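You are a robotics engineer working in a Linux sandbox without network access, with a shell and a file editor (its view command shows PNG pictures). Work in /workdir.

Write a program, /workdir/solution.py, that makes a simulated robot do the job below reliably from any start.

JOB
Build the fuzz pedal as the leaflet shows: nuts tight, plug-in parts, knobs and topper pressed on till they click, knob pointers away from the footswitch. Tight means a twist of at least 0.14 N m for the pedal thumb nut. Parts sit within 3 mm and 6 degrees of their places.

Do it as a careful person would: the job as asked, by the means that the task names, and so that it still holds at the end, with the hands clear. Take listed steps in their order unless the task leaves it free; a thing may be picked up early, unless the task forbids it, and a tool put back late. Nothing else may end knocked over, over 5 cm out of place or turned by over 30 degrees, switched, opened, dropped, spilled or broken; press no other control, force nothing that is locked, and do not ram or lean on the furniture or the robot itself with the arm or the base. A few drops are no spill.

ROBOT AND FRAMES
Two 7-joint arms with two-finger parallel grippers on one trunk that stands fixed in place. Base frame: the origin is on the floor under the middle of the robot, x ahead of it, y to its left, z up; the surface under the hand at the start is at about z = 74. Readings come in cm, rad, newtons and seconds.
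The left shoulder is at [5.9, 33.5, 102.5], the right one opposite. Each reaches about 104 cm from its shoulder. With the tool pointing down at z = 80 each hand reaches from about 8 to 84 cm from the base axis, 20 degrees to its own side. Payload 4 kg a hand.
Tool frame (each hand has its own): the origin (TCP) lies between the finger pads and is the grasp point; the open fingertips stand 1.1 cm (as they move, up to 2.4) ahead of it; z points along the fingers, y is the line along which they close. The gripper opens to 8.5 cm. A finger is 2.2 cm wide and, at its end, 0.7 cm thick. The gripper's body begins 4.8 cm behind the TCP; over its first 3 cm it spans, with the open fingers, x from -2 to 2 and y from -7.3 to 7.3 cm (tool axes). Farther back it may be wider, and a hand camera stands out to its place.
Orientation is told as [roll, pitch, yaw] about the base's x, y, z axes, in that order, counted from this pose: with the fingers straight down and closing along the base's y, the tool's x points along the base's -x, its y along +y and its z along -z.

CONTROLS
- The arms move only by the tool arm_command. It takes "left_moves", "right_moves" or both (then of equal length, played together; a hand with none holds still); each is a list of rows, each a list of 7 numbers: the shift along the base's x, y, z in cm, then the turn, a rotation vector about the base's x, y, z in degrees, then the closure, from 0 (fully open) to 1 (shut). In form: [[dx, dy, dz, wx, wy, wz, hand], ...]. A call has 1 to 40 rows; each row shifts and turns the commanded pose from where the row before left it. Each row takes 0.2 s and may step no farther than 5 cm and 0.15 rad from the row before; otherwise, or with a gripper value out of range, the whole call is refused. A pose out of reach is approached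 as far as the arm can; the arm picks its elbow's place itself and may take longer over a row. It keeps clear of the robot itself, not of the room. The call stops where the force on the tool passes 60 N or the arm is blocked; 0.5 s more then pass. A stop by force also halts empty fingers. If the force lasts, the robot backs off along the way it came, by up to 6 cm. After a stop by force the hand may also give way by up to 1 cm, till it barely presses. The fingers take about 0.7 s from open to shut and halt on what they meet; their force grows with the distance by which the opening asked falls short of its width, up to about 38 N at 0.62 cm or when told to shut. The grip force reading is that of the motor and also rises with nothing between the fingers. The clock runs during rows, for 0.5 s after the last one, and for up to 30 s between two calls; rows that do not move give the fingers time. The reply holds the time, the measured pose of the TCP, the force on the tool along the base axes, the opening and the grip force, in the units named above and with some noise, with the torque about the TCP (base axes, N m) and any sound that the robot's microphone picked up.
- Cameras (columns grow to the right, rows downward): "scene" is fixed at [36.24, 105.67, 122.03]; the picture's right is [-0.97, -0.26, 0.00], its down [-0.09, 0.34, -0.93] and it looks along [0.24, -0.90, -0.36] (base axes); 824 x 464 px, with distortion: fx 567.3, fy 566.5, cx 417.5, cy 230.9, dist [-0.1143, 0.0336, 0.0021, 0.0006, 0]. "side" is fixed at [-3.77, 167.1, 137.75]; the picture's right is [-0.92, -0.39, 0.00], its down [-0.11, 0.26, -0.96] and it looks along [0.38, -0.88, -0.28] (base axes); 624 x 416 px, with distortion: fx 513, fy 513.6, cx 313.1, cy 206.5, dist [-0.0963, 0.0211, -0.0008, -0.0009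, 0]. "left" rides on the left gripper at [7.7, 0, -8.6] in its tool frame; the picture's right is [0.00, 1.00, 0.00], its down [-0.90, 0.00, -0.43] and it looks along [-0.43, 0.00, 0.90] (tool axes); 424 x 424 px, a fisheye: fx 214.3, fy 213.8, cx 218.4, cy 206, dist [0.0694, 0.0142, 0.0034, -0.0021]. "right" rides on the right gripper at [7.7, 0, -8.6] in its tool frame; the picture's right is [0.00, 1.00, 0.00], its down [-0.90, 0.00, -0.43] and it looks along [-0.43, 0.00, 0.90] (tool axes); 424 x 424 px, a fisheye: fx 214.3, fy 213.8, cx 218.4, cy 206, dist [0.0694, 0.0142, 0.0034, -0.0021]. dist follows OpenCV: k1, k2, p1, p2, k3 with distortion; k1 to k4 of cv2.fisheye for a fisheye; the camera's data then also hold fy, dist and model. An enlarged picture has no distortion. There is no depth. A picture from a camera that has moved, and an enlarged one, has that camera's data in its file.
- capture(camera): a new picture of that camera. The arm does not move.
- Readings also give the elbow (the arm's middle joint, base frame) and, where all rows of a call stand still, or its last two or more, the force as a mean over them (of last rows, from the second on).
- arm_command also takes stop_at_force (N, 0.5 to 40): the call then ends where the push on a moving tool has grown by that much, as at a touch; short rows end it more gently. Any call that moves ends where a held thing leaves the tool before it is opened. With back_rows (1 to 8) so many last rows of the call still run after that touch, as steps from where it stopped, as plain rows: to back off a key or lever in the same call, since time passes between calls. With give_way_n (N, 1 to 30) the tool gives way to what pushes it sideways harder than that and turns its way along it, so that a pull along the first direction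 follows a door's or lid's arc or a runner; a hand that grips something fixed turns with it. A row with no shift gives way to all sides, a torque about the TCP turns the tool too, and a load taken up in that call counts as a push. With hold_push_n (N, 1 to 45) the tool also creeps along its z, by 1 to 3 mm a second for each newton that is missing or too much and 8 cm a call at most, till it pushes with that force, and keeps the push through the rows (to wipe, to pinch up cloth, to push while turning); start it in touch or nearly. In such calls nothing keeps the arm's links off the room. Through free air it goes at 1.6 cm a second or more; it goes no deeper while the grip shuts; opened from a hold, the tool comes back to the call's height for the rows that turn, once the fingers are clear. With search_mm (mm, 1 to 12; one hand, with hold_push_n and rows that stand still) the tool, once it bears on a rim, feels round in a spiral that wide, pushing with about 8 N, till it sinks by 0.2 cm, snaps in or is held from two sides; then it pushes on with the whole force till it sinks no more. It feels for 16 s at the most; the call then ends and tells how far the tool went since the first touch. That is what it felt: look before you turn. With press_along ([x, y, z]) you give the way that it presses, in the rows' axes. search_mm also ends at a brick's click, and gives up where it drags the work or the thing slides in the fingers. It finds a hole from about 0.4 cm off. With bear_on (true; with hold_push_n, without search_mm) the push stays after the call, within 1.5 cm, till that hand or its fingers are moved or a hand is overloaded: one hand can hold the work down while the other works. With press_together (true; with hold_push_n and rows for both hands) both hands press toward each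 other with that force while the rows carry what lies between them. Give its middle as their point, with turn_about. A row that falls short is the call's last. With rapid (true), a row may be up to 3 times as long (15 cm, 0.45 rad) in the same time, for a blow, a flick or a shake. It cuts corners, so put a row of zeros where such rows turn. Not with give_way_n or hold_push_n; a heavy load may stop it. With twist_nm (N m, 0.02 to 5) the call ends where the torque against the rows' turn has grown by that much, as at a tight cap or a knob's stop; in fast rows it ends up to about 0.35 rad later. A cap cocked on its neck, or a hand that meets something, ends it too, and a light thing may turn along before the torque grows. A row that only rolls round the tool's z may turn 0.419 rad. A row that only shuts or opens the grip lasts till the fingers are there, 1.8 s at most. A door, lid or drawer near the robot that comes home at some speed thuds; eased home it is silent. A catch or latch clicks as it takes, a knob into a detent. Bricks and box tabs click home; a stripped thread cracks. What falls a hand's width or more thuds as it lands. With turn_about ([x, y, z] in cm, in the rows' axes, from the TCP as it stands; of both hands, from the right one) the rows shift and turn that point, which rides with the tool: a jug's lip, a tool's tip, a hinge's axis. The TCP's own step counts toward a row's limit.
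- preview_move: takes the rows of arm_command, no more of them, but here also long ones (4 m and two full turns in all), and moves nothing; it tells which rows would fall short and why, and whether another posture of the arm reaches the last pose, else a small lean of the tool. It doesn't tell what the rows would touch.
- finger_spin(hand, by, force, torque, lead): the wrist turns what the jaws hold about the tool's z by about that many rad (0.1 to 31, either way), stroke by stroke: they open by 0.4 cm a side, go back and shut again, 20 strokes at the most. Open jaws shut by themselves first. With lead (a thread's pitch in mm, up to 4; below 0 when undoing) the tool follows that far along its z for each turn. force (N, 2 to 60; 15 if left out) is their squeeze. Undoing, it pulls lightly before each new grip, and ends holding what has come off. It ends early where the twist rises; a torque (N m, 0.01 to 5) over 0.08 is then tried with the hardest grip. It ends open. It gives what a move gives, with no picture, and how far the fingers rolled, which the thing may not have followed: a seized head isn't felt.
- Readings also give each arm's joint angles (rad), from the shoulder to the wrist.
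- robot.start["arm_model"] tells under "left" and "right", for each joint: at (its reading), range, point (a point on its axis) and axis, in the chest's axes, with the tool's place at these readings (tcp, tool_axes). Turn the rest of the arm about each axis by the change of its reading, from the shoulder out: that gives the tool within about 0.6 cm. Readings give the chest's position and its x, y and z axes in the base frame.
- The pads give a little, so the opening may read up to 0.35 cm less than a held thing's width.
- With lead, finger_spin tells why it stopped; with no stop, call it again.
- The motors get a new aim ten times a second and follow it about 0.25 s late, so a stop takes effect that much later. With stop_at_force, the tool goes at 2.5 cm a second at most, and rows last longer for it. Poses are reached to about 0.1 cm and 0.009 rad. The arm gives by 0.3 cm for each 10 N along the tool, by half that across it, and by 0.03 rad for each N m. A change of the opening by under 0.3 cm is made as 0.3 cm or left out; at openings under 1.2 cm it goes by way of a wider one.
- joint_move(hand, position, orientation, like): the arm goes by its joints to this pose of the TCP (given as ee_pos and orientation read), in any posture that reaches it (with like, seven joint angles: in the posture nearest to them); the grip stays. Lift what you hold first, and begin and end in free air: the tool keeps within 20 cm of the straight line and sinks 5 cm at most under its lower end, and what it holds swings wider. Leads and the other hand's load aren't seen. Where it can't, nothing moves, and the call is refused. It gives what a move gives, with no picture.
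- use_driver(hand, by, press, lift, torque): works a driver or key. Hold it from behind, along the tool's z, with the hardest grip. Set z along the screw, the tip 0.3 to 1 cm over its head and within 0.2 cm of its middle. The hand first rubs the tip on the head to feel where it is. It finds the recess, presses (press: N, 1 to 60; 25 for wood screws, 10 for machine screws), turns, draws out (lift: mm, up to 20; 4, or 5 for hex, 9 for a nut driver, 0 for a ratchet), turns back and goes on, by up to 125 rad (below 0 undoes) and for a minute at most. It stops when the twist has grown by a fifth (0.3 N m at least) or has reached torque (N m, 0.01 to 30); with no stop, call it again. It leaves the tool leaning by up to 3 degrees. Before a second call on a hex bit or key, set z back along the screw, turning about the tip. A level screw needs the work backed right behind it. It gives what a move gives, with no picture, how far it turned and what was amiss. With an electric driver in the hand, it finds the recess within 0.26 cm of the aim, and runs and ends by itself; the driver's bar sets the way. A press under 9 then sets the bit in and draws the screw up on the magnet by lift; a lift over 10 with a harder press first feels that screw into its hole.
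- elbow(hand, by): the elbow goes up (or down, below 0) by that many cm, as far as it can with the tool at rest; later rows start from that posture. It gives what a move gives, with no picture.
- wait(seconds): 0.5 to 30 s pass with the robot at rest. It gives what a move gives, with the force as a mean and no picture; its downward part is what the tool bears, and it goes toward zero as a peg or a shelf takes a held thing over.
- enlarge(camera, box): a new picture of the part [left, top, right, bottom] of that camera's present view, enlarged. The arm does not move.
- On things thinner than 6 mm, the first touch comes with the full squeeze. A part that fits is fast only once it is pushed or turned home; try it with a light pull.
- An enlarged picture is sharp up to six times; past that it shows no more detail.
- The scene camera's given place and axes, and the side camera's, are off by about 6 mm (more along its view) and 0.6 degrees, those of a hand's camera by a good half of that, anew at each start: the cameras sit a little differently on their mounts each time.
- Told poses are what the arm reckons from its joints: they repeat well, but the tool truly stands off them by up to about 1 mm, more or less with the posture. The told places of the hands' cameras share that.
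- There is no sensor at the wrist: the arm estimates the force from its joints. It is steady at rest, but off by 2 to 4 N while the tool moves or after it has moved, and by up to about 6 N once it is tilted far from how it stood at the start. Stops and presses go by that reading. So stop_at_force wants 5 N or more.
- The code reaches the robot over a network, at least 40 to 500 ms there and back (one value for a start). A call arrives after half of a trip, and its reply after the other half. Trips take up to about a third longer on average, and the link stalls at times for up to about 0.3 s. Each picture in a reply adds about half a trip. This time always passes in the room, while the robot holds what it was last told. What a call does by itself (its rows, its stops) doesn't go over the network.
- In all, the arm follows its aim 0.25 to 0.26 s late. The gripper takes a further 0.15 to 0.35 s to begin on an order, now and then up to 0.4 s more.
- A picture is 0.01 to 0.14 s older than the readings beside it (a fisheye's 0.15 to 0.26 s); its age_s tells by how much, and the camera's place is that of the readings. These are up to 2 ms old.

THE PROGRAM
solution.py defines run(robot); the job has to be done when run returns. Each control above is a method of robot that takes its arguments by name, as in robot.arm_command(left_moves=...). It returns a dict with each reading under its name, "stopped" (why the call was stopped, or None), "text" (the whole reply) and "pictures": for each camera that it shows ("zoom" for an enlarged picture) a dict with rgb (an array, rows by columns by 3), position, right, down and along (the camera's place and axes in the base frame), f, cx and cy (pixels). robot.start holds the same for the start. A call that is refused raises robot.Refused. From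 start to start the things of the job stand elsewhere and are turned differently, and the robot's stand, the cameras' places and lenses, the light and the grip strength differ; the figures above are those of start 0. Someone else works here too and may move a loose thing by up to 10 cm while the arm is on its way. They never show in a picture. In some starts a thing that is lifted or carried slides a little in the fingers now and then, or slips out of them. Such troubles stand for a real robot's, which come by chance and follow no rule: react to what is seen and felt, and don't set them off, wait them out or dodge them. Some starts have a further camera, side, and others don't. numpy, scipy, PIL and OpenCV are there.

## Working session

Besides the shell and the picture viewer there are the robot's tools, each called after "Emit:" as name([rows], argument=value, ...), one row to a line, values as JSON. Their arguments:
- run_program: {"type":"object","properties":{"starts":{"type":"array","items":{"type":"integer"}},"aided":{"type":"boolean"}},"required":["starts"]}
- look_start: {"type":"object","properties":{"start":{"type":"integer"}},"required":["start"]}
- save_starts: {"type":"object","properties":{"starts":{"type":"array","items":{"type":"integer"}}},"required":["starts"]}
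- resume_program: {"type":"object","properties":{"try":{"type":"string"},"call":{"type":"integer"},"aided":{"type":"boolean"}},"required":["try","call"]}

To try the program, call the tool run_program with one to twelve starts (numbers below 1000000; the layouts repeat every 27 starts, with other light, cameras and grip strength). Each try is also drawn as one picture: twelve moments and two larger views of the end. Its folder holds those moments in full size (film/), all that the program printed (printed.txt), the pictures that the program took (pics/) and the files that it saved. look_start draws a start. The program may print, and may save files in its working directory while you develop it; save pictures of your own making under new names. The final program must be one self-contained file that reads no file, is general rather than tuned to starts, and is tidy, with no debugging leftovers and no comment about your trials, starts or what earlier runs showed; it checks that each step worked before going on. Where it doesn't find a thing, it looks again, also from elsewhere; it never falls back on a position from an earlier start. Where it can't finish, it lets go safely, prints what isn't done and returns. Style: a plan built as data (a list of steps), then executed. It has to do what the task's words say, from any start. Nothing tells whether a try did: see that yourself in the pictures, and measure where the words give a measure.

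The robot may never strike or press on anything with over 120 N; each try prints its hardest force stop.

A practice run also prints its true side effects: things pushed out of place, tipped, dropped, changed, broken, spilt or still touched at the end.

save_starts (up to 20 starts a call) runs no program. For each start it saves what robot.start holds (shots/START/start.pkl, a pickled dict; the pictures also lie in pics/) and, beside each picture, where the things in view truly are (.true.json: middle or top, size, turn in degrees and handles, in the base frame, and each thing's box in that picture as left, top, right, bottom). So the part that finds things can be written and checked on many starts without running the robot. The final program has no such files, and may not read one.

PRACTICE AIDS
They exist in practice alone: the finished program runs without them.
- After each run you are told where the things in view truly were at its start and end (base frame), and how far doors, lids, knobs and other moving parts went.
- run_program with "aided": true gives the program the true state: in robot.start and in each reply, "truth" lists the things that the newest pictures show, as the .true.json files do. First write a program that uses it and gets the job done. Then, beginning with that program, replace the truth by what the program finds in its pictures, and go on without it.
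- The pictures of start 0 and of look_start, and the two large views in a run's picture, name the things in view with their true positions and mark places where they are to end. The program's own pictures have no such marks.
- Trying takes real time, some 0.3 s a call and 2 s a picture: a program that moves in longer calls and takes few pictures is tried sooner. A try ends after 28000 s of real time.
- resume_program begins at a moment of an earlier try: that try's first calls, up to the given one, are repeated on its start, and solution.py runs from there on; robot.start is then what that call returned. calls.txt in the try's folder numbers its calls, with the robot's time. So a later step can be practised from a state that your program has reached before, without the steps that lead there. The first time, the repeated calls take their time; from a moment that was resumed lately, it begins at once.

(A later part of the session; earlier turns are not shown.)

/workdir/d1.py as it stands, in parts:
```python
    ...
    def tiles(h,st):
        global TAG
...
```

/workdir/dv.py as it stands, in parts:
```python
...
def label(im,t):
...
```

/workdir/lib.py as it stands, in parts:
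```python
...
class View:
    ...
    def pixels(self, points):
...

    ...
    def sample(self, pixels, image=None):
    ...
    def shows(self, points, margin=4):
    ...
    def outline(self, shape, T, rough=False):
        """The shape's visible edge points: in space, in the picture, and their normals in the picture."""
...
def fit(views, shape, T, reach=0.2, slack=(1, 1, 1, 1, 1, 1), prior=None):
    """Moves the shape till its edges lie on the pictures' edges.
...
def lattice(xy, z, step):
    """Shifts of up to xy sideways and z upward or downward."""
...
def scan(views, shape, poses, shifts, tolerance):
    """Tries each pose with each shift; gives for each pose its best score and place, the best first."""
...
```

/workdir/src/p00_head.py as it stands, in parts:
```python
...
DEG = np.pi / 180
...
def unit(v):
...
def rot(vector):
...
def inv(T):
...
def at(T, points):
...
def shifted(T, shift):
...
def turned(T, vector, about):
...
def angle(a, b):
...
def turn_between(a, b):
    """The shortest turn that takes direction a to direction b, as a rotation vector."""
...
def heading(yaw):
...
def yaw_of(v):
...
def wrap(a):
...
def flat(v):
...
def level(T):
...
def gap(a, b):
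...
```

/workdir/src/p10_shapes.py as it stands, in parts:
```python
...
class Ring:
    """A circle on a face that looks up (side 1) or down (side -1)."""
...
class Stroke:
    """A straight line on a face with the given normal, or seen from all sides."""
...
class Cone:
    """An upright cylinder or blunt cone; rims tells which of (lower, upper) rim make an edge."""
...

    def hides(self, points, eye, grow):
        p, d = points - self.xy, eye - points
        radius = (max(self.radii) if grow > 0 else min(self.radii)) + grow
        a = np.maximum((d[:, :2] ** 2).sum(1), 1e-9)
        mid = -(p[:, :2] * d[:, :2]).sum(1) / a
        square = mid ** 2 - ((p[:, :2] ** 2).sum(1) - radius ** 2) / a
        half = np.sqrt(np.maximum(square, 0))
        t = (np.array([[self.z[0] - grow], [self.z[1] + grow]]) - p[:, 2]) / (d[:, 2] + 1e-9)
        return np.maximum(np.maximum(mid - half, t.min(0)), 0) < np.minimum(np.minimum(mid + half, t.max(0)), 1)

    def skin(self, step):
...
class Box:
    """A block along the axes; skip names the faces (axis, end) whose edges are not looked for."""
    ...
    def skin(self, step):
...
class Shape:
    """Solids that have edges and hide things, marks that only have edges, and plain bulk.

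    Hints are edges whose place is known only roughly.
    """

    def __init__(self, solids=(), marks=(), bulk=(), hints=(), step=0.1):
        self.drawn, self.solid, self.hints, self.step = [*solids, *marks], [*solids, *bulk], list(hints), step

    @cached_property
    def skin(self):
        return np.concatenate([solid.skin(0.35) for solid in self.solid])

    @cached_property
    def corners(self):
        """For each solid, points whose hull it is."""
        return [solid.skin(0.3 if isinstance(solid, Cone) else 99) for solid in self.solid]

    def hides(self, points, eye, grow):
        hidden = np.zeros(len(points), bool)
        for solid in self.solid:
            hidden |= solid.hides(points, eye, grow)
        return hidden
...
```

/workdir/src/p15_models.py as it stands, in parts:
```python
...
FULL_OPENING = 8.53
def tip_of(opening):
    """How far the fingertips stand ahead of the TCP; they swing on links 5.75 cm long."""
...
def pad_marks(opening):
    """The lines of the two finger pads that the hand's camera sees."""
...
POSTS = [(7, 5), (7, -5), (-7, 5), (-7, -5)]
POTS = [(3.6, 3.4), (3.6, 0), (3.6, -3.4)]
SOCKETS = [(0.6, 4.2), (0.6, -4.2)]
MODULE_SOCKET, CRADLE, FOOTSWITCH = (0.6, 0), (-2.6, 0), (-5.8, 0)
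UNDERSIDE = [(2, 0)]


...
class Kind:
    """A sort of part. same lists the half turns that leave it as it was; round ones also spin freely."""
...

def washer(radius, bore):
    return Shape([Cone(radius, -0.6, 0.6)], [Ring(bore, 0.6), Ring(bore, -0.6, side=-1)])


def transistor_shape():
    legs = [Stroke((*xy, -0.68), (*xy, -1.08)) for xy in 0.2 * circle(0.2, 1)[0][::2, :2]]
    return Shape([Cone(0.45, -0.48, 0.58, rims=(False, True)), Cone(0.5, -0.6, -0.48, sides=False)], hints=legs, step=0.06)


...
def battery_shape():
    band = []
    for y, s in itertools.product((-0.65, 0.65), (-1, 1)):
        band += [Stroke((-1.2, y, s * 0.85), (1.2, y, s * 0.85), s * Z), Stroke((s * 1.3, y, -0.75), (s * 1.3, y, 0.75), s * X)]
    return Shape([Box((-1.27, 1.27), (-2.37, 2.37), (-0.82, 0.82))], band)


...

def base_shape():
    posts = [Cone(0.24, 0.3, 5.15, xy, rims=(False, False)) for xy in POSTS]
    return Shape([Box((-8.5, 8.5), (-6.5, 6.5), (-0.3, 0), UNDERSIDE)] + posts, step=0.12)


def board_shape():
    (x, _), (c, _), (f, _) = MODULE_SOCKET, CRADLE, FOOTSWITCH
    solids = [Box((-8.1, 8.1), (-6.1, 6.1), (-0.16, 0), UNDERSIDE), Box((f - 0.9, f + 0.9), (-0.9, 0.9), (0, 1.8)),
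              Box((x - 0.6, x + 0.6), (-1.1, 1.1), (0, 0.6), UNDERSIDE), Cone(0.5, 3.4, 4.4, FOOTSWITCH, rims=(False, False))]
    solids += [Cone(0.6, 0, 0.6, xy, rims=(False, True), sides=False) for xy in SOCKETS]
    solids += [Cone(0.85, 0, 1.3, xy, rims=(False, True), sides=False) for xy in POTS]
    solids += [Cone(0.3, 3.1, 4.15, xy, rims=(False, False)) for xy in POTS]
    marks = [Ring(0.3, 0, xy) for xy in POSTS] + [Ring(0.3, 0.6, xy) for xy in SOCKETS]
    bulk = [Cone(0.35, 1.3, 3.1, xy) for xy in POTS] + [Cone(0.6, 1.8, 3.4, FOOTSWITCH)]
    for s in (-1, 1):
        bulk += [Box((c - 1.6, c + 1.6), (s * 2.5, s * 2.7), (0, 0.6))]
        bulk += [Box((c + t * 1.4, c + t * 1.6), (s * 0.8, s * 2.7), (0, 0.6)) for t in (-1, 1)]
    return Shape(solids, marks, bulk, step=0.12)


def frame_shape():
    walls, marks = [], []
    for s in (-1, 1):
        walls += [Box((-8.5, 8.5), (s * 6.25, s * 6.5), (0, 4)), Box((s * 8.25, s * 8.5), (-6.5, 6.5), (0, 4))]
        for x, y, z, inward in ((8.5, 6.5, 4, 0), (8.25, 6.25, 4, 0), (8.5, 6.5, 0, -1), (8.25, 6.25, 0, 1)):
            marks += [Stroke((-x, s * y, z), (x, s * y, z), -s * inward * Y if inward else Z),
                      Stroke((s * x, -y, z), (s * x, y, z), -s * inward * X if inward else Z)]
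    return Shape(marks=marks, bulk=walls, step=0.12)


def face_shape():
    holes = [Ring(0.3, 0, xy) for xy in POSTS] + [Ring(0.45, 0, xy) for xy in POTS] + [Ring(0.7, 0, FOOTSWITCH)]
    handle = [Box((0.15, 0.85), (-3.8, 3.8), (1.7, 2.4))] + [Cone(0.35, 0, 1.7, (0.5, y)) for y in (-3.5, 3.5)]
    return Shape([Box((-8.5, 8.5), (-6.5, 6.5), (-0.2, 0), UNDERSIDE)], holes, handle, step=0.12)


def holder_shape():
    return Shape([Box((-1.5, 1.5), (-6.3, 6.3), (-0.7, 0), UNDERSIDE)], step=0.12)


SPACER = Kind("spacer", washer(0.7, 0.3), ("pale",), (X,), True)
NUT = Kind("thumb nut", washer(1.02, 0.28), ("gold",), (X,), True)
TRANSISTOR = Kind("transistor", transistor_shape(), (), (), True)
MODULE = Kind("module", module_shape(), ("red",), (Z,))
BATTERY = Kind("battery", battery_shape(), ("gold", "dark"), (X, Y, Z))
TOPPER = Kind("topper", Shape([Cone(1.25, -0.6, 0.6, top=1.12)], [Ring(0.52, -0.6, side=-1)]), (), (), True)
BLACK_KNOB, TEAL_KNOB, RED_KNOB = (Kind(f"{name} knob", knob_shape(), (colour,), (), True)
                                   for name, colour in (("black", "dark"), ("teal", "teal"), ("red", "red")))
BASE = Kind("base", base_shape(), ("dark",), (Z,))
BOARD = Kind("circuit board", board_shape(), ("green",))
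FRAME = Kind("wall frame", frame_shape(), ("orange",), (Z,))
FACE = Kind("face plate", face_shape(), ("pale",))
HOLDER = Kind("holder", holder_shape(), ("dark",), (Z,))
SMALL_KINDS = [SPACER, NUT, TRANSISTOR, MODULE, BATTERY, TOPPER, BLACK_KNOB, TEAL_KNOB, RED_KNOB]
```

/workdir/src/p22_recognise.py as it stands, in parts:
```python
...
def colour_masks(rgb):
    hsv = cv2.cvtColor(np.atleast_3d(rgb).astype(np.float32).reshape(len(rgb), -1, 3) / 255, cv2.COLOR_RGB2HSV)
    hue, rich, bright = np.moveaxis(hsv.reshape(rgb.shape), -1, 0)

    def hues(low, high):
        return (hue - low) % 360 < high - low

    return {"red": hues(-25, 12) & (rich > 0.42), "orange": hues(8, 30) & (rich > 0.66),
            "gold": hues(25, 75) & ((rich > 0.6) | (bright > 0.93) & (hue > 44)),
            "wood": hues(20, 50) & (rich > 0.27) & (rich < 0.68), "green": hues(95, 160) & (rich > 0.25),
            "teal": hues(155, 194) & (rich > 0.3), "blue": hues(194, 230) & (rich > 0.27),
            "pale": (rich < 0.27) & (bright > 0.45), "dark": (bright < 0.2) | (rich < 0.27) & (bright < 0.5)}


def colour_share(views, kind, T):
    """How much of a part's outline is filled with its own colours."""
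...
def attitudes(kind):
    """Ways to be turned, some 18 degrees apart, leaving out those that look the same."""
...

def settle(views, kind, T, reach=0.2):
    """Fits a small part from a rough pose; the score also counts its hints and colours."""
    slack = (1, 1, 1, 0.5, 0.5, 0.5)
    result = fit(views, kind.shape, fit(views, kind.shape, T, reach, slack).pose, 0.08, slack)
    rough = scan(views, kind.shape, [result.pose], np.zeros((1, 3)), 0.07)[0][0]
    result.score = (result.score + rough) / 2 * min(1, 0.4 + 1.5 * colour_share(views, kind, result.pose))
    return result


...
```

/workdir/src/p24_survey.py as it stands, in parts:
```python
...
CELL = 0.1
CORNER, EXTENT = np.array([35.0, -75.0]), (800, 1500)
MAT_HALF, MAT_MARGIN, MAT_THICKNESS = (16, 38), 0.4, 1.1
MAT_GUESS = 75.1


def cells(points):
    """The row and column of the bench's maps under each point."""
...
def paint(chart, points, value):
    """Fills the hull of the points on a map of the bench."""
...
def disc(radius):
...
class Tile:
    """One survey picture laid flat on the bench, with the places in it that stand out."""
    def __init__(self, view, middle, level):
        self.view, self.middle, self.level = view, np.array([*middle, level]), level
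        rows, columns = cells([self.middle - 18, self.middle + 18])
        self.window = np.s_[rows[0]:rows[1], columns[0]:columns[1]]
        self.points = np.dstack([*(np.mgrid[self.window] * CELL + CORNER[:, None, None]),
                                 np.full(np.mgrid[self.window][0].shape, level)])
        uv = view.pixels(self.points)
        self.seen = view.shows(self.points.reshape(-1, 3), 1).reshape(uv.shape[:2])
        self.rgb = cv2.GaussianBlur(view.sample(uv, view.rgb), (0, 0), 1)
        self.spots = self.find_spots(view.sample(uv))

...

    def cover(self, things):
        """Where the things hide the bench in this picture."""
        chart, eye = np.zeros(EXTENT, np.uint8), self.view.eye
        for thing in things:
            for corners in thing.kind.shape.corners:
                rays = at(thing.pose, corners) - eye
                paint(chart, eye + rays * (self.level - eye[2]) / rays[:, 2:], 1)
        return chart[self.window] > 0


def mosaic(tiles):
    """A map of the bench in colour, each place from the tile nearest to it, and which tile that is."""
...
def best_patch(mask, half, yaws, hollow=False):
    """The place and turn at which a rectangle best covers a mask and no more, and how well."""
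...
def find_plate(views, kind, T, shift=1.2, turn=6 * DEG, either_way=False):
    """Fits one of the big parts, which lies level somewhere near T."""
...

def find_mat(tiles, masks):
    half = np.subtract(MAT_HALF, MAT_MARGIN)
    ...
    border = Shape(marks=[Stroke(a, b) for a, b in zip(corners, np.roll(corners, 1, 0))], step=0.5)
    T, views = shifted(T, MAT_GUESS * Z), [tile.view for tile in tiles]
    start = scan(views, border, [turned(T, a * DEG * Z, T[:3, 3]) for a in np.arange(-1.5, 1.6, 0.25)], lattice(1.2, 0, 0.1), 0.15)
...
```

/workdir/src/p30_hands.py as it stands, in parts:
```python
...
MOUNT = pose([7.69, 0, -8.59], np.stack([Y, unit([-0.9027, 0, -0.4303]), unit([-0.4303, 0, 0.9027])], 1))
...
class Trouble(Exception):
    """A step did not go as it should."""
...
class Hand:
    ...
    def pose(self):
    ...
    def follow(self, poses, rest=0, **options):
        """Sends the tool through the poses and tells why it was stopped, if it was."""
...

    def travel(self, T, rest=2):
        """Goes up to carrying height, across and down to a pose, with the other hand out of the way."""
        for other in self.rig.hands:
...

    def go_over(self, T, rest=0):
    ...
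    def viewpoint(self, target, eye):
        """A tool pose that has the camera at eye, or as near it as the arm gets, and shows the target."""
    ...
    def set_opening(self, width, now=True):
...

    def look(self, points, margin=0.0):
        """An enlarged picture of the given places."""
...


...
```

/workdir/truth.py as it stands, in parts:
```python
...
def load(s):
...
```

View /workdir/pics/a.png

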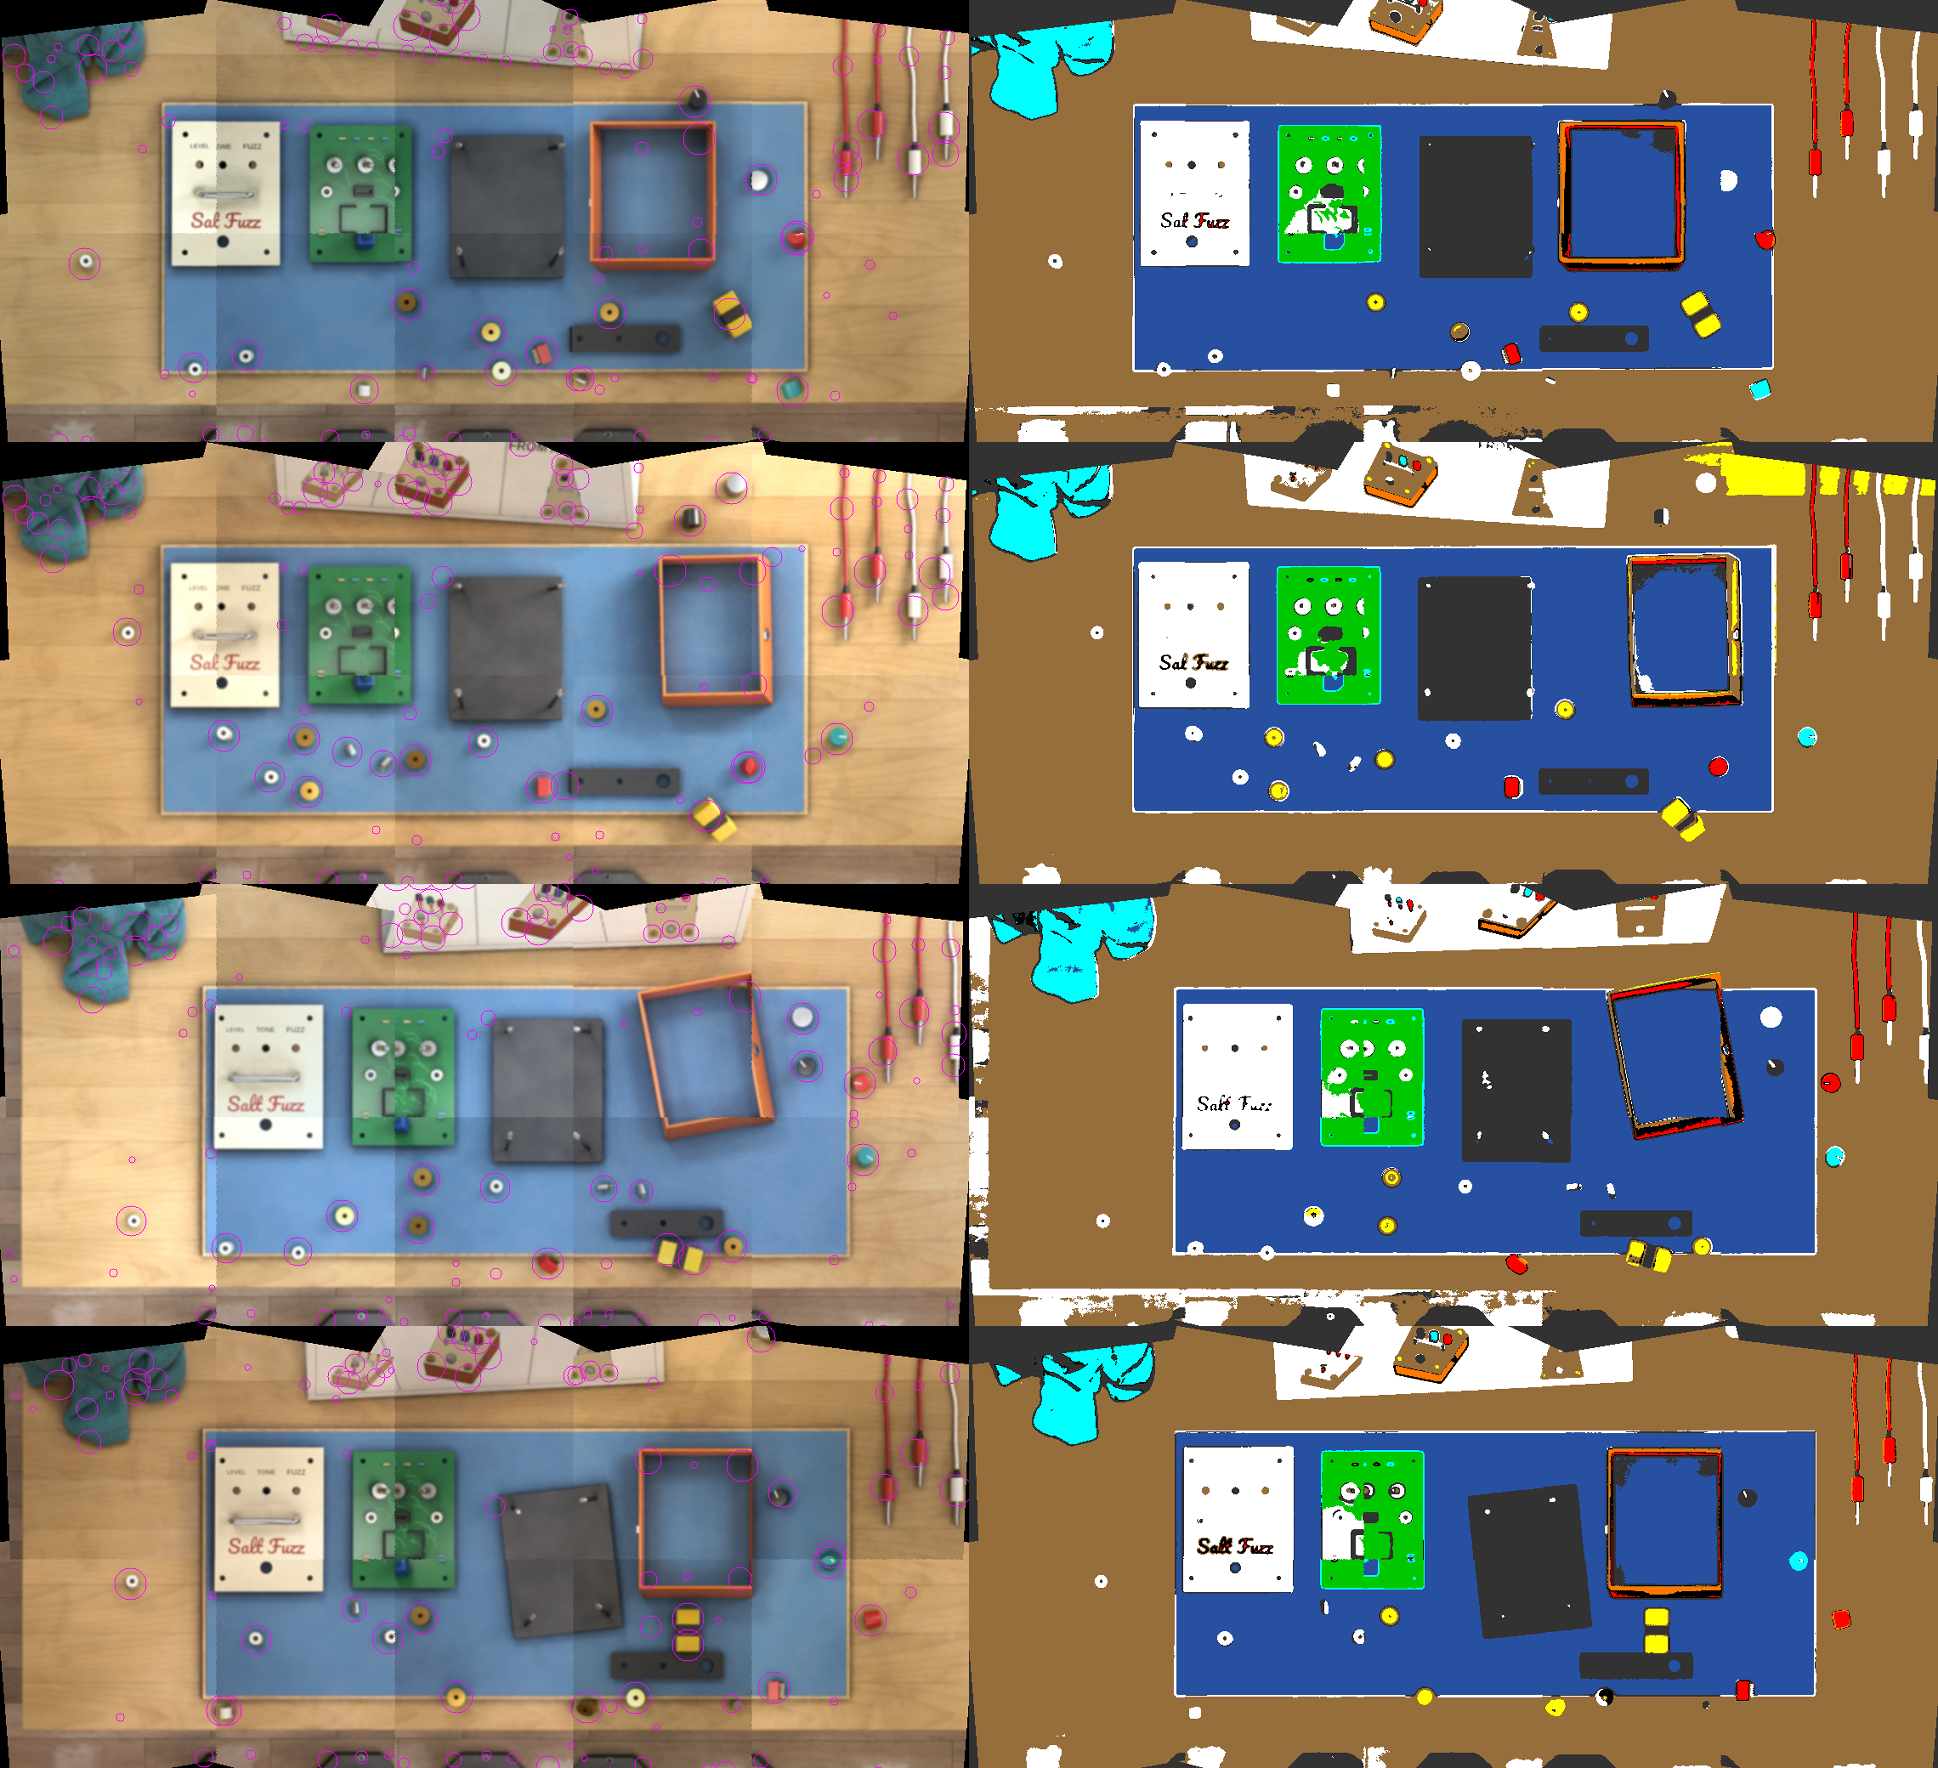

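```bash
cd /workdir && python3 - <<'EOF'
s=open('src/p15_models.py').read()
a=s.index('def base_shape');b=s.index('SPACER = Kind')
s=s[:a]+'''def base_shape():
    posts = [Cone(0.24, 0.3, 5.15, xy, rims=(False, False)) for xy in POSTS]
    return Shape([Box((-8.5, 8.5), (-6.5, 6.5), (-0.3, 0), UNDERSIDE)] + posts,
                 bulk=[Cone(0.2, 5.1, POST_TOP, xy) for xy in POSTS], step=0.12)


def board_shape():
    (m, _), (c, _), (f, _), z = MODULE_SOCKET, CRADLE, FOOTSWITCH, BOARD_TOP
    solids = [Box((-8.1, 8.1), (-6.1, 6.1), (z - 0.16, z), UNDERSIDE), Box((f - 0.9, f + 0.9), (-0.9, 0.9), (z, z + 1.8)),
              Box((m - 0.6, m + 0.6), (-1.1, 1.1), (z, z + 0.6), UNDERSIDE),
              Cone(0.5, z + 3.4, z + 4.4, FOOTSWITCH, rims=(False, False))]
    solids += [Cone(0.6, z, z + 0.6, xy, rims=(False, True), sides=False) for xy in SOCKETS]
    solids += [Cone(0.85, z, z + 1.3, xy, rims=(False, True), sides=False) for xy in POTS]
    solids += [Cone(0.3, z + 3.1, z + 4.15, xy, rims=(False, False)) for xy in POTS]
    marks = [Ring(0.3, z, xy) for xy in POSTS] + [Ring(0.3, z + 0.6, xy) for xy in SOCKETS]
    bulk = [Cone(0.35, z + 1.3, z + 3.1, xy) for xy in POTS] + [Cone(0.6, z + 1.8, z + 3.4, FOOTSWITCH)]
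    for s in (-1, 1):
        bulk += [Box((c - 1.6, c + 1.6), (s * 2.5, s * 2.7), (z, z + 0.6))]
        bulk += [Box((c + t * 1.4, c + t * 1.6), (s * 0.8, s * 2.7), (z, z + 0.6)) for t in (-1, 1)]
    return Shape(solids, marks, bulk, step=0.12)


def frame_shape():
    walls, marks = [], []
    for s in (-1, 1):
        walls += [Box((-8.5, 8.5), (s * 6.25, s * 6.5), (0, 4)), Box((s * 8.25, s * 8.5), (-6.5, 6.5), (0, 4))]
        for x, y, z, inward in ((8.5, 6.5, 4, 0), (8.25, 6.25, 4, 0), (8.5, 6.5, 0, -1), (8.25, 6.25, 0, 1)):
            marks += [Stroke((-x, s * y, z), (x, s * y, z), -s * inward * Y if inward else Z),
                      Stroke((s * x, -y, z), (s * x, y, z), -s * inward * X if inward else Z)]
    return Shape(marks=marks, bulk=walls, step=0.12)


def face_shape():
    z = FACE_TOP
    holes = [Ring(0.3, z, xy) for xy in POSTS] + [Ring(0.45, z, xy) for xy in POTS] + [Ring(0.7, z, FOOTSWITCH)]
    handle = [Box((0.15, 0.85), (-3.8, 3.8), (z + 1.7, z + 2.4))] + [Cone(0.35, z, z + 1.7, (0.5, y)) for y in (-3.5, 3.5)]
    return Shape([Box((-8.5, 8.5), (-6.5, 6.5), (z - 0.2, z), UNDERSIDE)], holes, handle, step=0.12)


'''+s[b:]
s=s.replace("UNDERSIDE = [(2, 0)]\n","BOARD_TOP, FACE_TOP, POST_TOP = 1.36, 4.2, 5.3\nUNDERSIDE = [(2, 0)]\n")
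s=s.replace('HOLDER = Kind("holder", holder_shape(), ("dark",), (Z,))','''HOLDER = Kind("holder", Shape([Box((-1.5, 1.5), (-6.3, 6.3), (0, 0.8), UNDERSIDE)], step=0.12), ("dark",), (Z,))
RESTS = Kind("rests", Shape(bulk=[Box((-8.6, 8.6), (-4.2, 4.2), (0, 0.95))]), ())
MAT = Kind("mat", Shape(bulk=[Box((-16, 16), (-38, 38), (-1.1, 0))]), ("blue",))''')
s=s.replace('''SMALL_KINDS = [SPACER, NUT, TRANSISTOR, MODULE, BATTERY, TOPPER, BLACK_KNOB, TEAL_KNOB, RED_KNOB]
''','''KNOBS = [BLACK_KNOB, TEAL_KNOB, RED_KNOB]
SMALL_KINDS = [SPACER, NUT, *KNOBS, TOPPER, TRANSISTOR, MODULE, BATTERY]

# The big parts: half their length and width, and the height of their origin over the mat as they lie ready.
PLATES = {BASE: ((8.5, 6.5), 1.0), BOARD: ((8.1, 6.1), 1.07 - BOARD_TOP), FRAME: ((8.5, 6.5), 0.0),
          FACE: ((8.5, 6.5), 1.2 - FACE_TOP), HOLDER: ((1.5, 6.3), 0.0)}
''')
s=s.replace('''def washer(radius, bore):
    return Shape([Cone(radius, -0.6, 0.6)], [Ring(bore, 0.6), Ring(bore, -0.6, side=-1)])
''','''def spacer_shape():
    return Shape([Cone(0.7, -0.6, 0.6)], [Ring(0.3, 0.6), Ring(0.3, -0.6, side=-1)])


def nut_shape():
    return Shape([Cone(1.037, -0.33, 0.6)], [Ring(0.28, 0.6), Ring(0.28, -0.6, side=-1)], [Cone(0.6, -0.6, -0.33)])
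''').replace('washer(0.7, 0.3)','spacer_shape()').replace('washer(1.02, 0.28), ("gold",), (X,), True','nut_shape(), ("gold",), (), True')
s=s.replace("Cone(0.45, -0.48, 0.58, rims=(False, True)), Cone(0.5, -0.6, -0.48, sides=False)], hints=legs, step=0.06)","Cone(0.45, -0.49, 0.575, rims=(False, True)), Cone(0.51, -0.6, -0.49, sides=False)],\n                 hints=legs, step=0.06)")
s=s.replace("Box((-1.27, 1.27), (-2.37, 2.37), (-0.82, 0.82))","Box((-1.265, 1.265), (-2.37, 2.37), (-0.815, 0.815))")
open('src/p15_models.py','w').write(s)

s=open('src/p10_shapes.py').read()
s=s.replace('''    def hides(self, points, eye, grow):
        hidden = np.zeros(len(points), bool)''','''    @cached_property
    def radius(self):
        return float(np.linalg.norm(self.skin, axis=1).max())

    def hides(self, points, eye, grow):
        hidden = np.zeros(len(points), bool)''')
open('src/p10_shapes.py','w').write(s)

s=open('src/p22_recognise.py').read()
s=s.replace('"orange": hues(8, 30) & (rich > 0.66)','"orange": hues(0, 27) & (rich > 0.48)')
a=s.index('def settle')
s=s[:a]+'''def pointer_of(views, T):
    """The turn of a knob's white pointer about the knob's axis, or None if it is not seen."""
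    yaws = np.arange(0, 360, 1.5) * DEG
    spokes = np.linspace(0.3, 0.85, 8)[:, None] * np.array([heading(yaw) for yaw in yaws])[:, None] + 0.9 * Z
    whiteness = []
    for view in views:
        points = at(T, spokes)
        facing = unit(view.eye - T[:3, 3]) @ T[:3, 2]
        if facing > 0.2 and view.shows(points.reshape(-1, 3)).mean() > 0.8:
            pale = np.quantile(view.sample(view.pixels(points)).min(2), 0.3, axis=1)
            whiteness.append(pale - ndimage.median_filter(pale, 41, mode="wrap"))
    if whiteness:
        ridge = ndimage.gaussian_filter1d(np.mean(whiteness, 0), 2.5, mode="wrap")
        if ridge.max() > 12:
            weight = np.maximum(ridge - ridge.max() / 2, 0) * (abs(wrap(yaws - yaws[ridge.argmax()])) < 0.5)
            return float(np.angle(weight @ np.exp(1j * yaws)))
    return None


def hint_share(views, kind, T):
    """How well pins, legs or a pointer show where the pose has them; a half where nothing tells."""
    if kind in KNOBS:
        return 0.5 if pointer_of(views, T) is None else 1.0
    hints = Shape(bulk=kind.shape.solid, hints=kind.shape.hints, step=0.03)
    if sum(len(view.outline(hints, T, rough=True)[0]) for view in views) < 20:
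        return 0.5
    return scan(views, hints, [T], np.zeros((1, 3)), 0.1)[0][0]


def settle(views, kind, T, reach=0.2):
    """Fits a small part from a rough pose; the score also counts its hints and colours."""
    slack = (1, 1, 1, 0.5, 0.5, 0.5)
    result = fit(views, kind.shape, fit(views, kind.shape, T, reach, slack).pose, 0.08, slack)
    rough = scan(views, kind.shape, [result.pose], np.zeros((1, 3)), 0.07)[0][0]
    result.score = (result.score + rough) / 2 * (0.85 + 0.3 * hint_share(views, kind, result.pose))
    result.score *= min(1, 0.4 + 1.5 * colour_share(views, kind, result.pose))
    return result


def best_fit(views, kind, place):
    """The best fit of one kind of small part near a place, however it is turned."""
    size = kind.shape.radius
    step = max(0.13, 0.085 * size)
    found = scan(views, kind.shape, [pose(place, axes) for axes in attitudes(kind)], lattice(0.6 + 0.5 * size, 1.0, step), 1.25 * step)
    best = max((settle(views, kind, T, 1.5 * step) for _, T in found[:4]), key=lambda result: result.score)
    if best.score > 0.4 and len(kind.same) < 2:
        rivals = [best.pose @ pose(axes=rot(quarters * np.pi / 2 * Y)) for quarters in ((2,) if kind.round else (1, 2, 3))]
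        best = max([best] + [settle(views, kind, T, 0.15) for T in rivals], key=lambda result: result.score)
    return best


def recognise(views, place, kinds):
    """The kinds that the small part near a place could be, with their fits, the likeliest first."""
    around = place + lattice(1.2, 0, 0.15)
    seen = colour_masks(np.concatenate([view.sample(view.pixels(around), view.rgb) for view in views]))
    fits = []
    for kind in kinds:
        if not kind.colours or seen[kind.colours[0]].mean() > 0.06:
            fits.append((kind, best_fit(views, kind, place)))
            if fits[-1][1].score > 0.72:
                break
    return sorted(fits, key=lambda entry: -entry[1].score)
'''
open('src/p22_recognise.py','w').write(s)

s=open('src/p24_survey.py').read()
s=s.replace('''MAT_HALF, MAT_MARGIN, MAT_THICKNESS = (16, 38), 0.4, 1.1
MAT_GUESS = 75.1
''','''MAT_HALF, MAT_MARGIN, MAT_THICKNESS = (16, 38), 0.4, 1.1
''')
a=s.index('        self.spots = self.find_spots');b=s.index('    def cover(self')
s=s[:a]+'''        self.image = view.sample(uv)

    @cached_property
    def contrast(self):
        """How far each place differs from the strips of bench both along and across it, from 0 to 1."""
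        small = cv2.resize(self.image, None, fx=1 / 3, fy=1 / 3, interpolation=cv2.INTER_AREA)
        backs = [cv2.resize(ndimage.median_filter(small, size), self.image.shape[1::-1]) for size in ((35, 1, 1), (1, 35, 1))]
        return np.minimum(np.min([np.linalg.norm(self.image - back, axis=2) for back in backs], 0) / 35, 1)

    def spots(self, things):
        """Small patches that stand out and have sharp edges all round, leaving out known things."""
        free = (self.seen & ~self.cover(things, 0.3)).astype(np.float32)
        gx, gy = (cv2.Sobel(self.image, cv2.CV_32F, *order, scale=1 / 8) for order in ((1, 0), (0, 1)))
        weight = free / ((gx ** 2 + gy ** 2).sum(2) + 8 ** 2)
        xx, xy, yy = (cv2.GaussianBlur((a * b).sum(2) * weight, (0, 0), 0.6 / CELL) for a, b in ((gx, gx), (gx, gy), (gy, gy)))
        all_round = (xx + yy) / 2 - np.hypot((xx - yy) / 2, xy)
        strength = np.sqrt(cv2.GaussianBlur(self.contrast * free, (0, 0), 0.45 / CELL)) * np.minimum(all_round / 0.16, 1)
        peaks = (strength >= cv2.dilate(strength, disc(0.9))) & (strength > 0.12)
        return [(float(strength[tuple(index)]), self.points[tuple(index)]) for index in np.argwhere(peaks)]

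'''+s[b:]
s=s.replace("def cover(self, things):","def cover(self, things, margin):").replace("return chart[self.window] > 0","return cv2.dilate(chart[self.window], disc(margin)) > 0")
s=s.replace("def find_mat(tiles, masks):","def find_mat(tiles, masks, level):").replace("shifted(T, MAT_GUESS * Z)","shifted(T, level * Z)")
open('src/p24_survey.py','w').write(s)
EOF
cat > src/p40_bench.py <<'EOF'


# ---------------------------------------------------------------------------- what is where

TABLE_GUESS = 74.0
NEAR_TILES = [(59, 42), (80, 42), (80, 21), (59, 21), (59, 0), (80, 0), (59, -42), (80, -42), (80, -21), (59, -21)]
FAR_TILES = [(98, -42), (98, -21), (80, -60), (59, -60), (98, 21), (98, 42), (80, 60), (59, 60)]
KNOWN = 0.52


@dataclass(eq=False)
class Thing:
    """A part or fixture. aligned is false for a knob whose pointer has not been seen."""
    kind: Kind
    pose: np.ndarray
    aligned: bool = True

    @property
    def place(self):
        return self.pose[:3, 3]


class Bench:
    """Keeps track of the parts, the pedal and whatever else is in the way, and looks for them."""

    def __init__(self, rig):
        self.rig = rig
        self.mat = Thing(MAT, pose([0, 0, TABLE_GUESS + MAT_THICKNESS]))
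        self.pedal, self.built = None, [(BASE, np.eye(4))]
        self.loose, self.fixtures, self.tiles, self.examined = [], [], [], []
        self.clutter = np.zeros(EXTENT, np.float32)

    @property
    def things(self):
        in_pedal = [] if self.pedal is None else [Thing(kind, self.pedal @ seat) for kind, seat in self.built]
        return self.loose + self.fixtures + in_pedal

    @property
    def table(self):
        return self.mat.place[2] - MAT_THICKNESS

    def ground(self, place):
        """The height of the mat or the table at a place."""
        return self.table + MAT_THICKNESS * (abs(at(inv(self.mat.pose), place)[:2]) < MAT_HALF).all()

    def heights(self, without=None):
        """A map of how high things stand on the bench."""
        chart = self.clutter + np.float32(self.table)
        solids = [at(thing.pose, corners) for thing in self.things + [self.mat] if thing is not without
                  for corners in thing.kind.shape.corners + PRONGS.get(thing.kind, [])]
        for corners in sorted(solids, key=lambda points: points[:, 2].max()):
            paint(chart, corners, float(corners[:, 2].max()))
        return np.maximum(chart, self.clutter + np.float32(self.table))

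    # Pictures.

    def nearer_hand(self, place):
        return min(self.rig.hands, key=lambda hand: np.linalg.norm(hand.shoulder - place))

    def picture(self, hand, points, margin, ignore=()):
        """An enlarged picture of some places that knows which things stand before them."""
        view = hand.look(points, margin)
        probes = (np.atleast_2d(points)[:, None] + lattice(margin, 0, margin / 3)).reshape(-1, 3)
        for thing in self.things:
            back = inv(thing.pose)
            if thing not in ignore and thing.kind not in ignore and thing.kind is not RESTS:
                if thing.kind.shape.hides(at(back, probes), at(back, view.eye), 0).any():
                    view.screens.append((thing.kind.shape, thing.pose))
        return view

    def pictures(self, hand, points, margin, eyes, ignore=()):
        """Pictures from several sides; the eyes are counted outward, leftward and upward from the places."""
        middle = np.atleast_2d(points).mean(0)
        outward = rot(yaw_of(middle - hand.shoulder) * Z)
        views = []
        for eye in eyes:
            hand.travel(hand.viewpoint(middle, middle + outward @ eye))
            views.append(self.picture(hand, points, margin, ignore))
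        return views

    # The whole bench.

    def photograph(self, middles):
        for middle in middles:
            place = np.array([*middle, self.mat.place[2] + 0.2])
            hand = self.rig.hands[0 if middle[1] >= 0 else 1]
            hand.travel(hand.viewpoint(place, place + [-2, 0, 32]))
            self.tiles.append(Tile(hand.look(place + lattice(12.5, 0, 12.5)), middle, place[2]))

    def survey(self):
        """Looks over the bench and finds the mat, the pedal and the big parts."""
        self.tiles, self.examined = [], []
        self.photograph(NEAR_TILES)
        self.read_survey()

    def read_survey(self):
        masks, views = colour_masks(mosaic(self.tiles)[0]), [tile.view for tile in self.tiles]
        first = self.pedal is None
        if first:
            self.mat.pose = find_mat(self.tiles, masks, self.mat.place[2]).pose
        about_mat = paint(np.zeros(EXTENT, np.uint8), at(self.mat.pose, lattice(1, 0, 1) * [19, 50, 0]), 1) > 0
        in_pedal = [kind for kind, _ in self.built if kind in PLATES]
        self.loose = [thing for thing in self.loose if thing.kind not in PLATES]
        for kind, (half, height) in PLATES.items():
            if kind in in_pedal[:-1] or kind is HOLDER and not first:
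                continue
            height = PLATES[BASE][1] if kind in in_pedal else height
            _, T = best_patch(masks[kind.colours[0]] & about_mat, half, np.arange(-90, 90, 5) * DEG, kind is FRAME)
            found = find_plate(views, kind, shifted(T, (self.mat.place[2] + height) * Z), either_way=True)
            if found.score < 0.4:
                continue
            if kind in in_pedal:
                self.pedal = level(found.pose) if first else nearest_alike(kind, level(found.pose), self.pedal)
            else:
                (self.fixtures if kind is HOLDER else self.loose).append(Thing(kind, found.pose))
            if first and kind in (BOARD, FACE):
                self.fixtures.append(Thing(RESTS, level(shifted(found.pose, (self.mat.place[2] - found.pose[2, 3]) * Z))))
        if self.pedal is None:
            raise Trouble("the pedal's base is not to be seen")

    def strangers(self):
        """The map of what is neither mat nor table nor a known thing."""
        rgb, source = mosaic(self.tiles)
        masks = colour_masks(rgb)
        strange = (source >= 0) & ~(masks["wood"] | masks["gold"])
        for number, tile in enumerate(self.tiles):
            strange[tile.window] &= ~(tile.cover(self.things, 0.6) & (source[tile.window] == number))
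        strange = paint(strange.astype(np.uint8), at(self.mat.pose, lattice(1, 0, 1) * [16.5, 38.5, 0]), 0)
        strange[:cells(self.mat.place - (MAT_HALF[0] + 2) * X)[0]] = 0
        return strange

    def map_clutter(self):
        """Takes whatever is strange to rise steeply from its rim."""
        strange = cv2.morphologyEx(self.strangers(), cv2.MORPH_OPEN, disc(0.15))
        strange = ndimage.binary_fill_holes(cv2.morphologyEx(strange, cv2.MORPH_CLOSE, disc(0.5))).astype(np.uint8)
        depth = cv2.distanceTransform(strange, cv2.DIST_L2, 3) * CELL
        self.clutter = np.where(strange, 0.8 + 2.5 * depth, 0).astype(np.float32)

    def spots(self):
        """Places that may hold a small part, the likeliest first."""
        pieces, _ = ndimage.label(cv2.dilate(self.strangers(), disc(0.4)))
        long = [0] + [max(s.stop - s.start for s in box) * CELL > 7 for box in ndimage.find_objects(pieces)]
        sprawling = ndimage.binary_fill_holes(np.array(long, bool)[pieces])
        ranked = []
        for tile in self.tiles:
            for strength, place in tile.spots(self.things):
                beyond = np.linalg.norm(place - tile.middle) - min(np.linalg.norm(place - t.middle) for t in self.tiles)
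                off_table = at(inv(self.mat.pose), place)[0] < -MAT_HALF[0] - 4.5
                doubt = (4 if sprawling[cells(place)] or off_table else 1) * (1 + beyond / 15)
                ranked.append((strength / doubt, place))
        return sorted(ranked, key=lambda entry: -entry[0])

    # Small parts.

    def examine(self, place, kinds=SMALL_KINDS, hand=None):
        """Looks closely at a place from three sides and notes the small part that lies there, if any."""
        place = np.array([*place[:2], self.table + 1.3])
        eyes = [(-3, 7, 21), (-3, -7, 21), (6, 0, 21)]
        views = self.pictures(hand or self.nearer_hand(place), place, 2.8, eyes, ignore=SMALL_KINDS)
        fits = recognise(views, place, kinds)
        if not fits or fits[0][1].score < KNOWN:
            return None
        kind, result = fits[0]
        thing = Thing(kind, self.at_rest(views, kind, result.pose))
        if kind in KNOBS:
            turn = pointer_of(views, thing.pose)
            thing.aligned = turn is not None and thing.pose[2, 2] > 0.95
            thing.pose = thing.pose @ pose(axes=rot((turn or 0) * Z))
        self.loose = [t for t in self.loose if t.kind in PLATES or gap(t.pose, thing.pose) > 0.9] + [thing]
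        return thing

    def at_rest(self, views, kind, T):
        """Sets a fitted part square on the mat or the table if it is nearly so."""
        upward = T[2, :3]
        axis = int(abs(upward).argmax())
        ideal = np.sign(upward[axis]) * np.eye(3)[axis]
        if kind.round and abs(upward[2]) < 0.7:
            ideal = unit(unit(flat(upward)) - TAPER.get(kind, 0) * Z)
        if angle(upward, ideal) > (8 if kind.round else 5) * DEG:
            return T
        square = T @ pose(axes=rot(turn_between(ideal, upward)))
        lowest = at(square, kind.shape.skin)[:, 2].min()
        supports = [z for z in (self.table, self.table + MAT_THICKNESS) if abs(z - lowest) < 0.3]
        square = shifted(square, (supports[0] - lowest if supports else 0) * Z)
        return fit(views, kind.shape, square, 0.1, (0.3, 0.3, 0.001, 0.0001, 0.0001, 0.1)).pose

    def lacking(self, wanted):
        return [kind for kind in SMALL_KINDS if wanted.count(kind) > sum(thing.kind is kind for thing in self.loose)]

    def search(self, wanted, least):
        """Examines the spots of at least the given strength till no wanted small part is lacking."""
        spots = [place for strength, place in self.spots() if strength >= least]
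        while spots and self.lacking(wanted):
            place = spots.pop(0)
            taken = [at(t.pose, t.kind.shape.skin) for t in self.loose if t.kind not in PLATES] + self.examined
            if all(np.linalg.norm((np.atleast_2d(points) - place)[:, :2], axis=1).min() > 0.7 for points in taken):
                self.examined.append(place)
                self.examine(place)
        return not self.lacking(wanted)

    def take_stock(self, wanted):
        """Finds all the parts that are still wanted, looking farther out if need be."""
        self.survey()
        if not self.search(wanted, 0.35):
            for middle in FAR_TILES:
                self.photograph([middle])
                if self.search(wanted, 0.35):
                    break
            else:
                self.search(wanted, 0.1)
        self.map_clutter()


def nearest_alike(kind, T, reference):
    """Of the poses in which a part looks the same as in T, the one turned least from the reference."""
    alike = [T] + [T @ pose(axes=rot(np.pi * axis)) for axis in kind.same]
    if kind.round and kind not in KNOBS:
        alike = [pose(A[:3, 3], rot(turn_between(reference[:3, 2], A[:3, 2])) @ reference[:3, :3]) for A in alike]
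    return max(alike, key=lambda A: np.trace(A[:3, :3].T @ reference[:3, :3]))
EOF
cat >> src/p15_models.py <<'EOF'

# Pins and legs, as corner points, and how far the axis of a tapered part dips when it lies on its side.
PRONGS = {TRANSISTOR: [Cone(0.27, -1.1, -0.6).skin(0.3)], MODULE: [Box((-0.2, 0.2), (-0.78, 0.78), (-1.15, -0.64)).skin(0.3)]}
TAPER = {TOPPER: 0.108, **{knob: 0.06 for knob in KNOBS}}
EOF
python3 - <<'EOF'
s=open('/workdir/src/p30_hands.py').read()
s=s.replace('''    def look(self, points, margin=0.0):''','''    def calibrate(self):
        """Finds how the camera really sits on its mount from where it sees the finger pads."""
        toward = unit(MOUNT[:3, 3])
        for shift in (0 * X, -12 * X, 10 * X - 12 * self.side * Y):
            self.go_over(shifted(self.home, shift))
            views = []
            for width in (1.8, FULL_OPENING):
                self.set_opening(width)
                self.follow([], 2)
                tip, half = tip_of(self.opening), self.opening / 2 + 1
                view = self.look(at(self.pose, list(itertools.product((-1.1, 1.1), (-half, half), (tip, tip - 3.8)))), 0.5)
                view.camera, view.screens = MOUNT, []
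                views.append(view)
            pads = [pad_marks(view.opening) for view in views]
            depths = [pose(d * toward) for d in np.arange(-1.4, 1.4, 0.08)]
            start = scan(views, pads, depths, lattice(1.1, 0, 0.04) @ rot(turn_between(Z, toward)).T, 0.05)[0][1]
            result = fit(views, pads, start, 0.12, (0.5, 0.5, 0.5, 0.012, 0.012, 0.012), np.eye(4))
            if result.score > 0.6:
                self.mount = inv(result.pose) @ MOUNT
                return
        raise Trouble(f"the {self.name} camera does not show the finger pads clearly")

    def look(self, points, margin=0.0):''')
s=s.replace("def travel(self, T, rest=2):","def travel(self, T, rest=3):")
open('/workdir/src/p30_hands.py','w').write(s)
EOF
python3 build.py
cat > t16.py <<'EOF'
from dv import *
import time,sys
ref=pickle.load(open('ref.pkl','rb'))
ims=[]
for s in map(int,sys.argv[1:]):
  V=[v for v in views(f'runs/016_start{s}') if v.tag=='survey']
  tr=[t for t in pickle.load(open(f'runs/016_start{s}/truth.pkl','rb')) if max(t['size'])<6]
  for v in V:v.camera=v.tool@ref[s,v.hand]
  t0=time.time();B=Bench(None)
  B.tiles=[Tile(v,m,75.3) for v,m in zip(V,NEAR_TILES)]
  B.read_survey();print([(t.kind.name,t.place.round(2)) for t in B.things],round(time.time()-t0,1))
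  done=[];out=[]
  for st,p in B.spots():
    if st<.12 or any(np.linalg.norm(p-q)<1.3 for q in done):continue
    done.append(p);n=[t['name'].split()[-1][:5] for t in tr if np.linalg.norm(p[:2]-t['centre'][:2])<(3 if 'batt' in t['name'] else 1.2)]
    out.append('%.2f:%s'%(st,n[0] if n else '(%d,%d)'%tuple(p[:2])))
  print(' '.join(out[:36]),round(time.time()-t0,1))
EOF
python3 t16.py 0 2 10 20
```

```text
[('circuit board', array([73.95, 14.4 , 74.88])), ('wall frame', array([ 73.56, -20.02,  75.27])), ('face plate', array([74.  , 30.39, 72.18])), ('rests', array([73.95, 14.4 , 75.09])), ('rests', array([74.  , 30.39, 75.09])), ('holder', array([ 57.07, -16.37,  75.36])), ('base', array([72.49, -2.57, 76.39]))] 10.1
1.00:batte 1.00:nut 1.00:(68,-36) 1.00:nut 1.00:(75,-32) 0.99:(84,-24) 0.99:nut 0.99:batte 0.99:(51,-36) 0.99:modul 0.98:nut 0.98:space 0.96:space 0.95:(88,46) 0.94:space 0.94:space 0.89:trans 0.78:trans 0.71:(84,37) 0.69:batte 0.68:(53,37) 0.64:(84,-37) 0.61:(90,-19) 0.41:(90,-43) 0.34:(90,-49) 0.33:(64,36) 0.33:(90,-45) 0.32:(72,-39) 0.31:(48,18) 0.30:(48,33) 0.29:(90,39) 0.29:(61,-39) 0.27:(80,-10) 0.26:(48,3) 0.25:(48,-10) 0.24:(81,-54) 10.9
[('circuit board', array([74.  , 14.53, 74.85])), ('wall frame', array([ 74.44, -27.29,  75.09])), ('face plate', array([74.07, 30.51, 72.03])), ('rests', array([74.  , 14.53, 75.1 ])), ('rests', array([74.07, 30.51, 75.1 ])), ('holder', array([ 57.02, -16.35,  75.2 ])), ('base', array([72.54, -2.48, 76.21]))] 9.8
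1.00:(91,-29) 1.00:(87,-24) 1.00:batte 1.00:nut 1.00:(58,-31) 1.00:(62,-41) 1.00:nut 1.00:nut 1.00:nut 0.99:modul 0.99:space 0.97:trans 0.97:space 0.96:space 0.96:(88,46) 0.95:space 0.92:trans 0.88:(92,-30) 0.86:(90,54) 0.81:(94,-9) 0.74:batte 0.70:(84,-37) 0.65:(84,37) 0.60:(53,37) 0.57:(53,-37) 0.49:(90,-18) 0.45:(90,-43) 0.41:(90,-45) 0.39:(64,37) 0.35:(90,-49) 0.34:(73,41) 0.33:(73,-39) 0.30:(84,-43) 0.29:(48,-10) 0.28:(48,33) 0.27:(84,-40) 10.6
[('circuit board', array([74.06,  9.52, 74.89])), ('wall frame', array([ 76.33, -26.27,  75.08])), ('face plate', array([74.08, 25.53, 72.13])), ('rests', array([74.06,  9.52, 75.09])), ('rests', array([74.08, 25.53, 75.09])), ('holder', array([ 57.05, -21.32,  75.1 ])), ('base', array([72.54, -7.55, 76.16]))] 10.1
1.00:nut 1.00:nut 1.00:(64,-44) 1.00:nut 1.00:modul 1.00:(75,-38) 0.99:(73,-44) 0.99:nut 0.99:batte 0.99:batte 0.97:space 0.96:batte 0.96:(89,41) 0.96:space 0.94:space 0.94:space 0.92:trans 0.91:(81,-37) 0.91:(54,-26) 0.90:(90,49) 0.84:trans 0.78:(91,-24) 0.71:(84,32) 0.71:(72,-43) 0.66:(53,33) 0.65:(84,-42) 0.62:(66,-45) 0.58:(53,-42) 0.44:(84,-32) 0.44:(64,32) 0.43:(90,-48) 0.42:(90,-50) 0.38:(95,-23) 0.36:(83,-29) 0.34:(90,-54) 0.33:(90,-46) 11.0
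[('circuit board', array([73.98,  9.48, 74.81])), ('wall frame', array([ 73.49, -25.03,  75.06])), ('face plate', array([74.02, 25.46, 72.04])), ('rests', array([73.98,  9.48, 75.09])), ('rests', array([74.02, 25.46, 75.09])), ('holder', array([ 56.98, -21.75,  75.1 ])), ('base', array([69.15, -9.03, 76.11]))] 11.6
1.00:(62,-45) 1.00:nut 0.99:nut 0.99:(69,-40) 0.99:modul 0.99:nut 0.98:space 0.98:nut 0.98:batte 0.97:space 0.97:batte 0.97:space 0.97:space 0.96:batte 0.96:batte 0.94:(77,-35) 0.93:(89,41) 0.88:(90,49) 0.87:trans 0.81:trans 0.76:(95,-32) 0.75:(91,-10) 0.71:(53,33) 0.71:(84,32) 0.64:(84,-42) 0.62:(53,-42) 0.43:(88,54) 0.41:(90,-48) 0.37:(90,-50) 0.37:(60,55) 0.36:(52,54) 0.34:(64,55) 0.33:(69,54) 0.33:(56,54) 0.31:(64,31) 0.31:(75,55) 12.6
```

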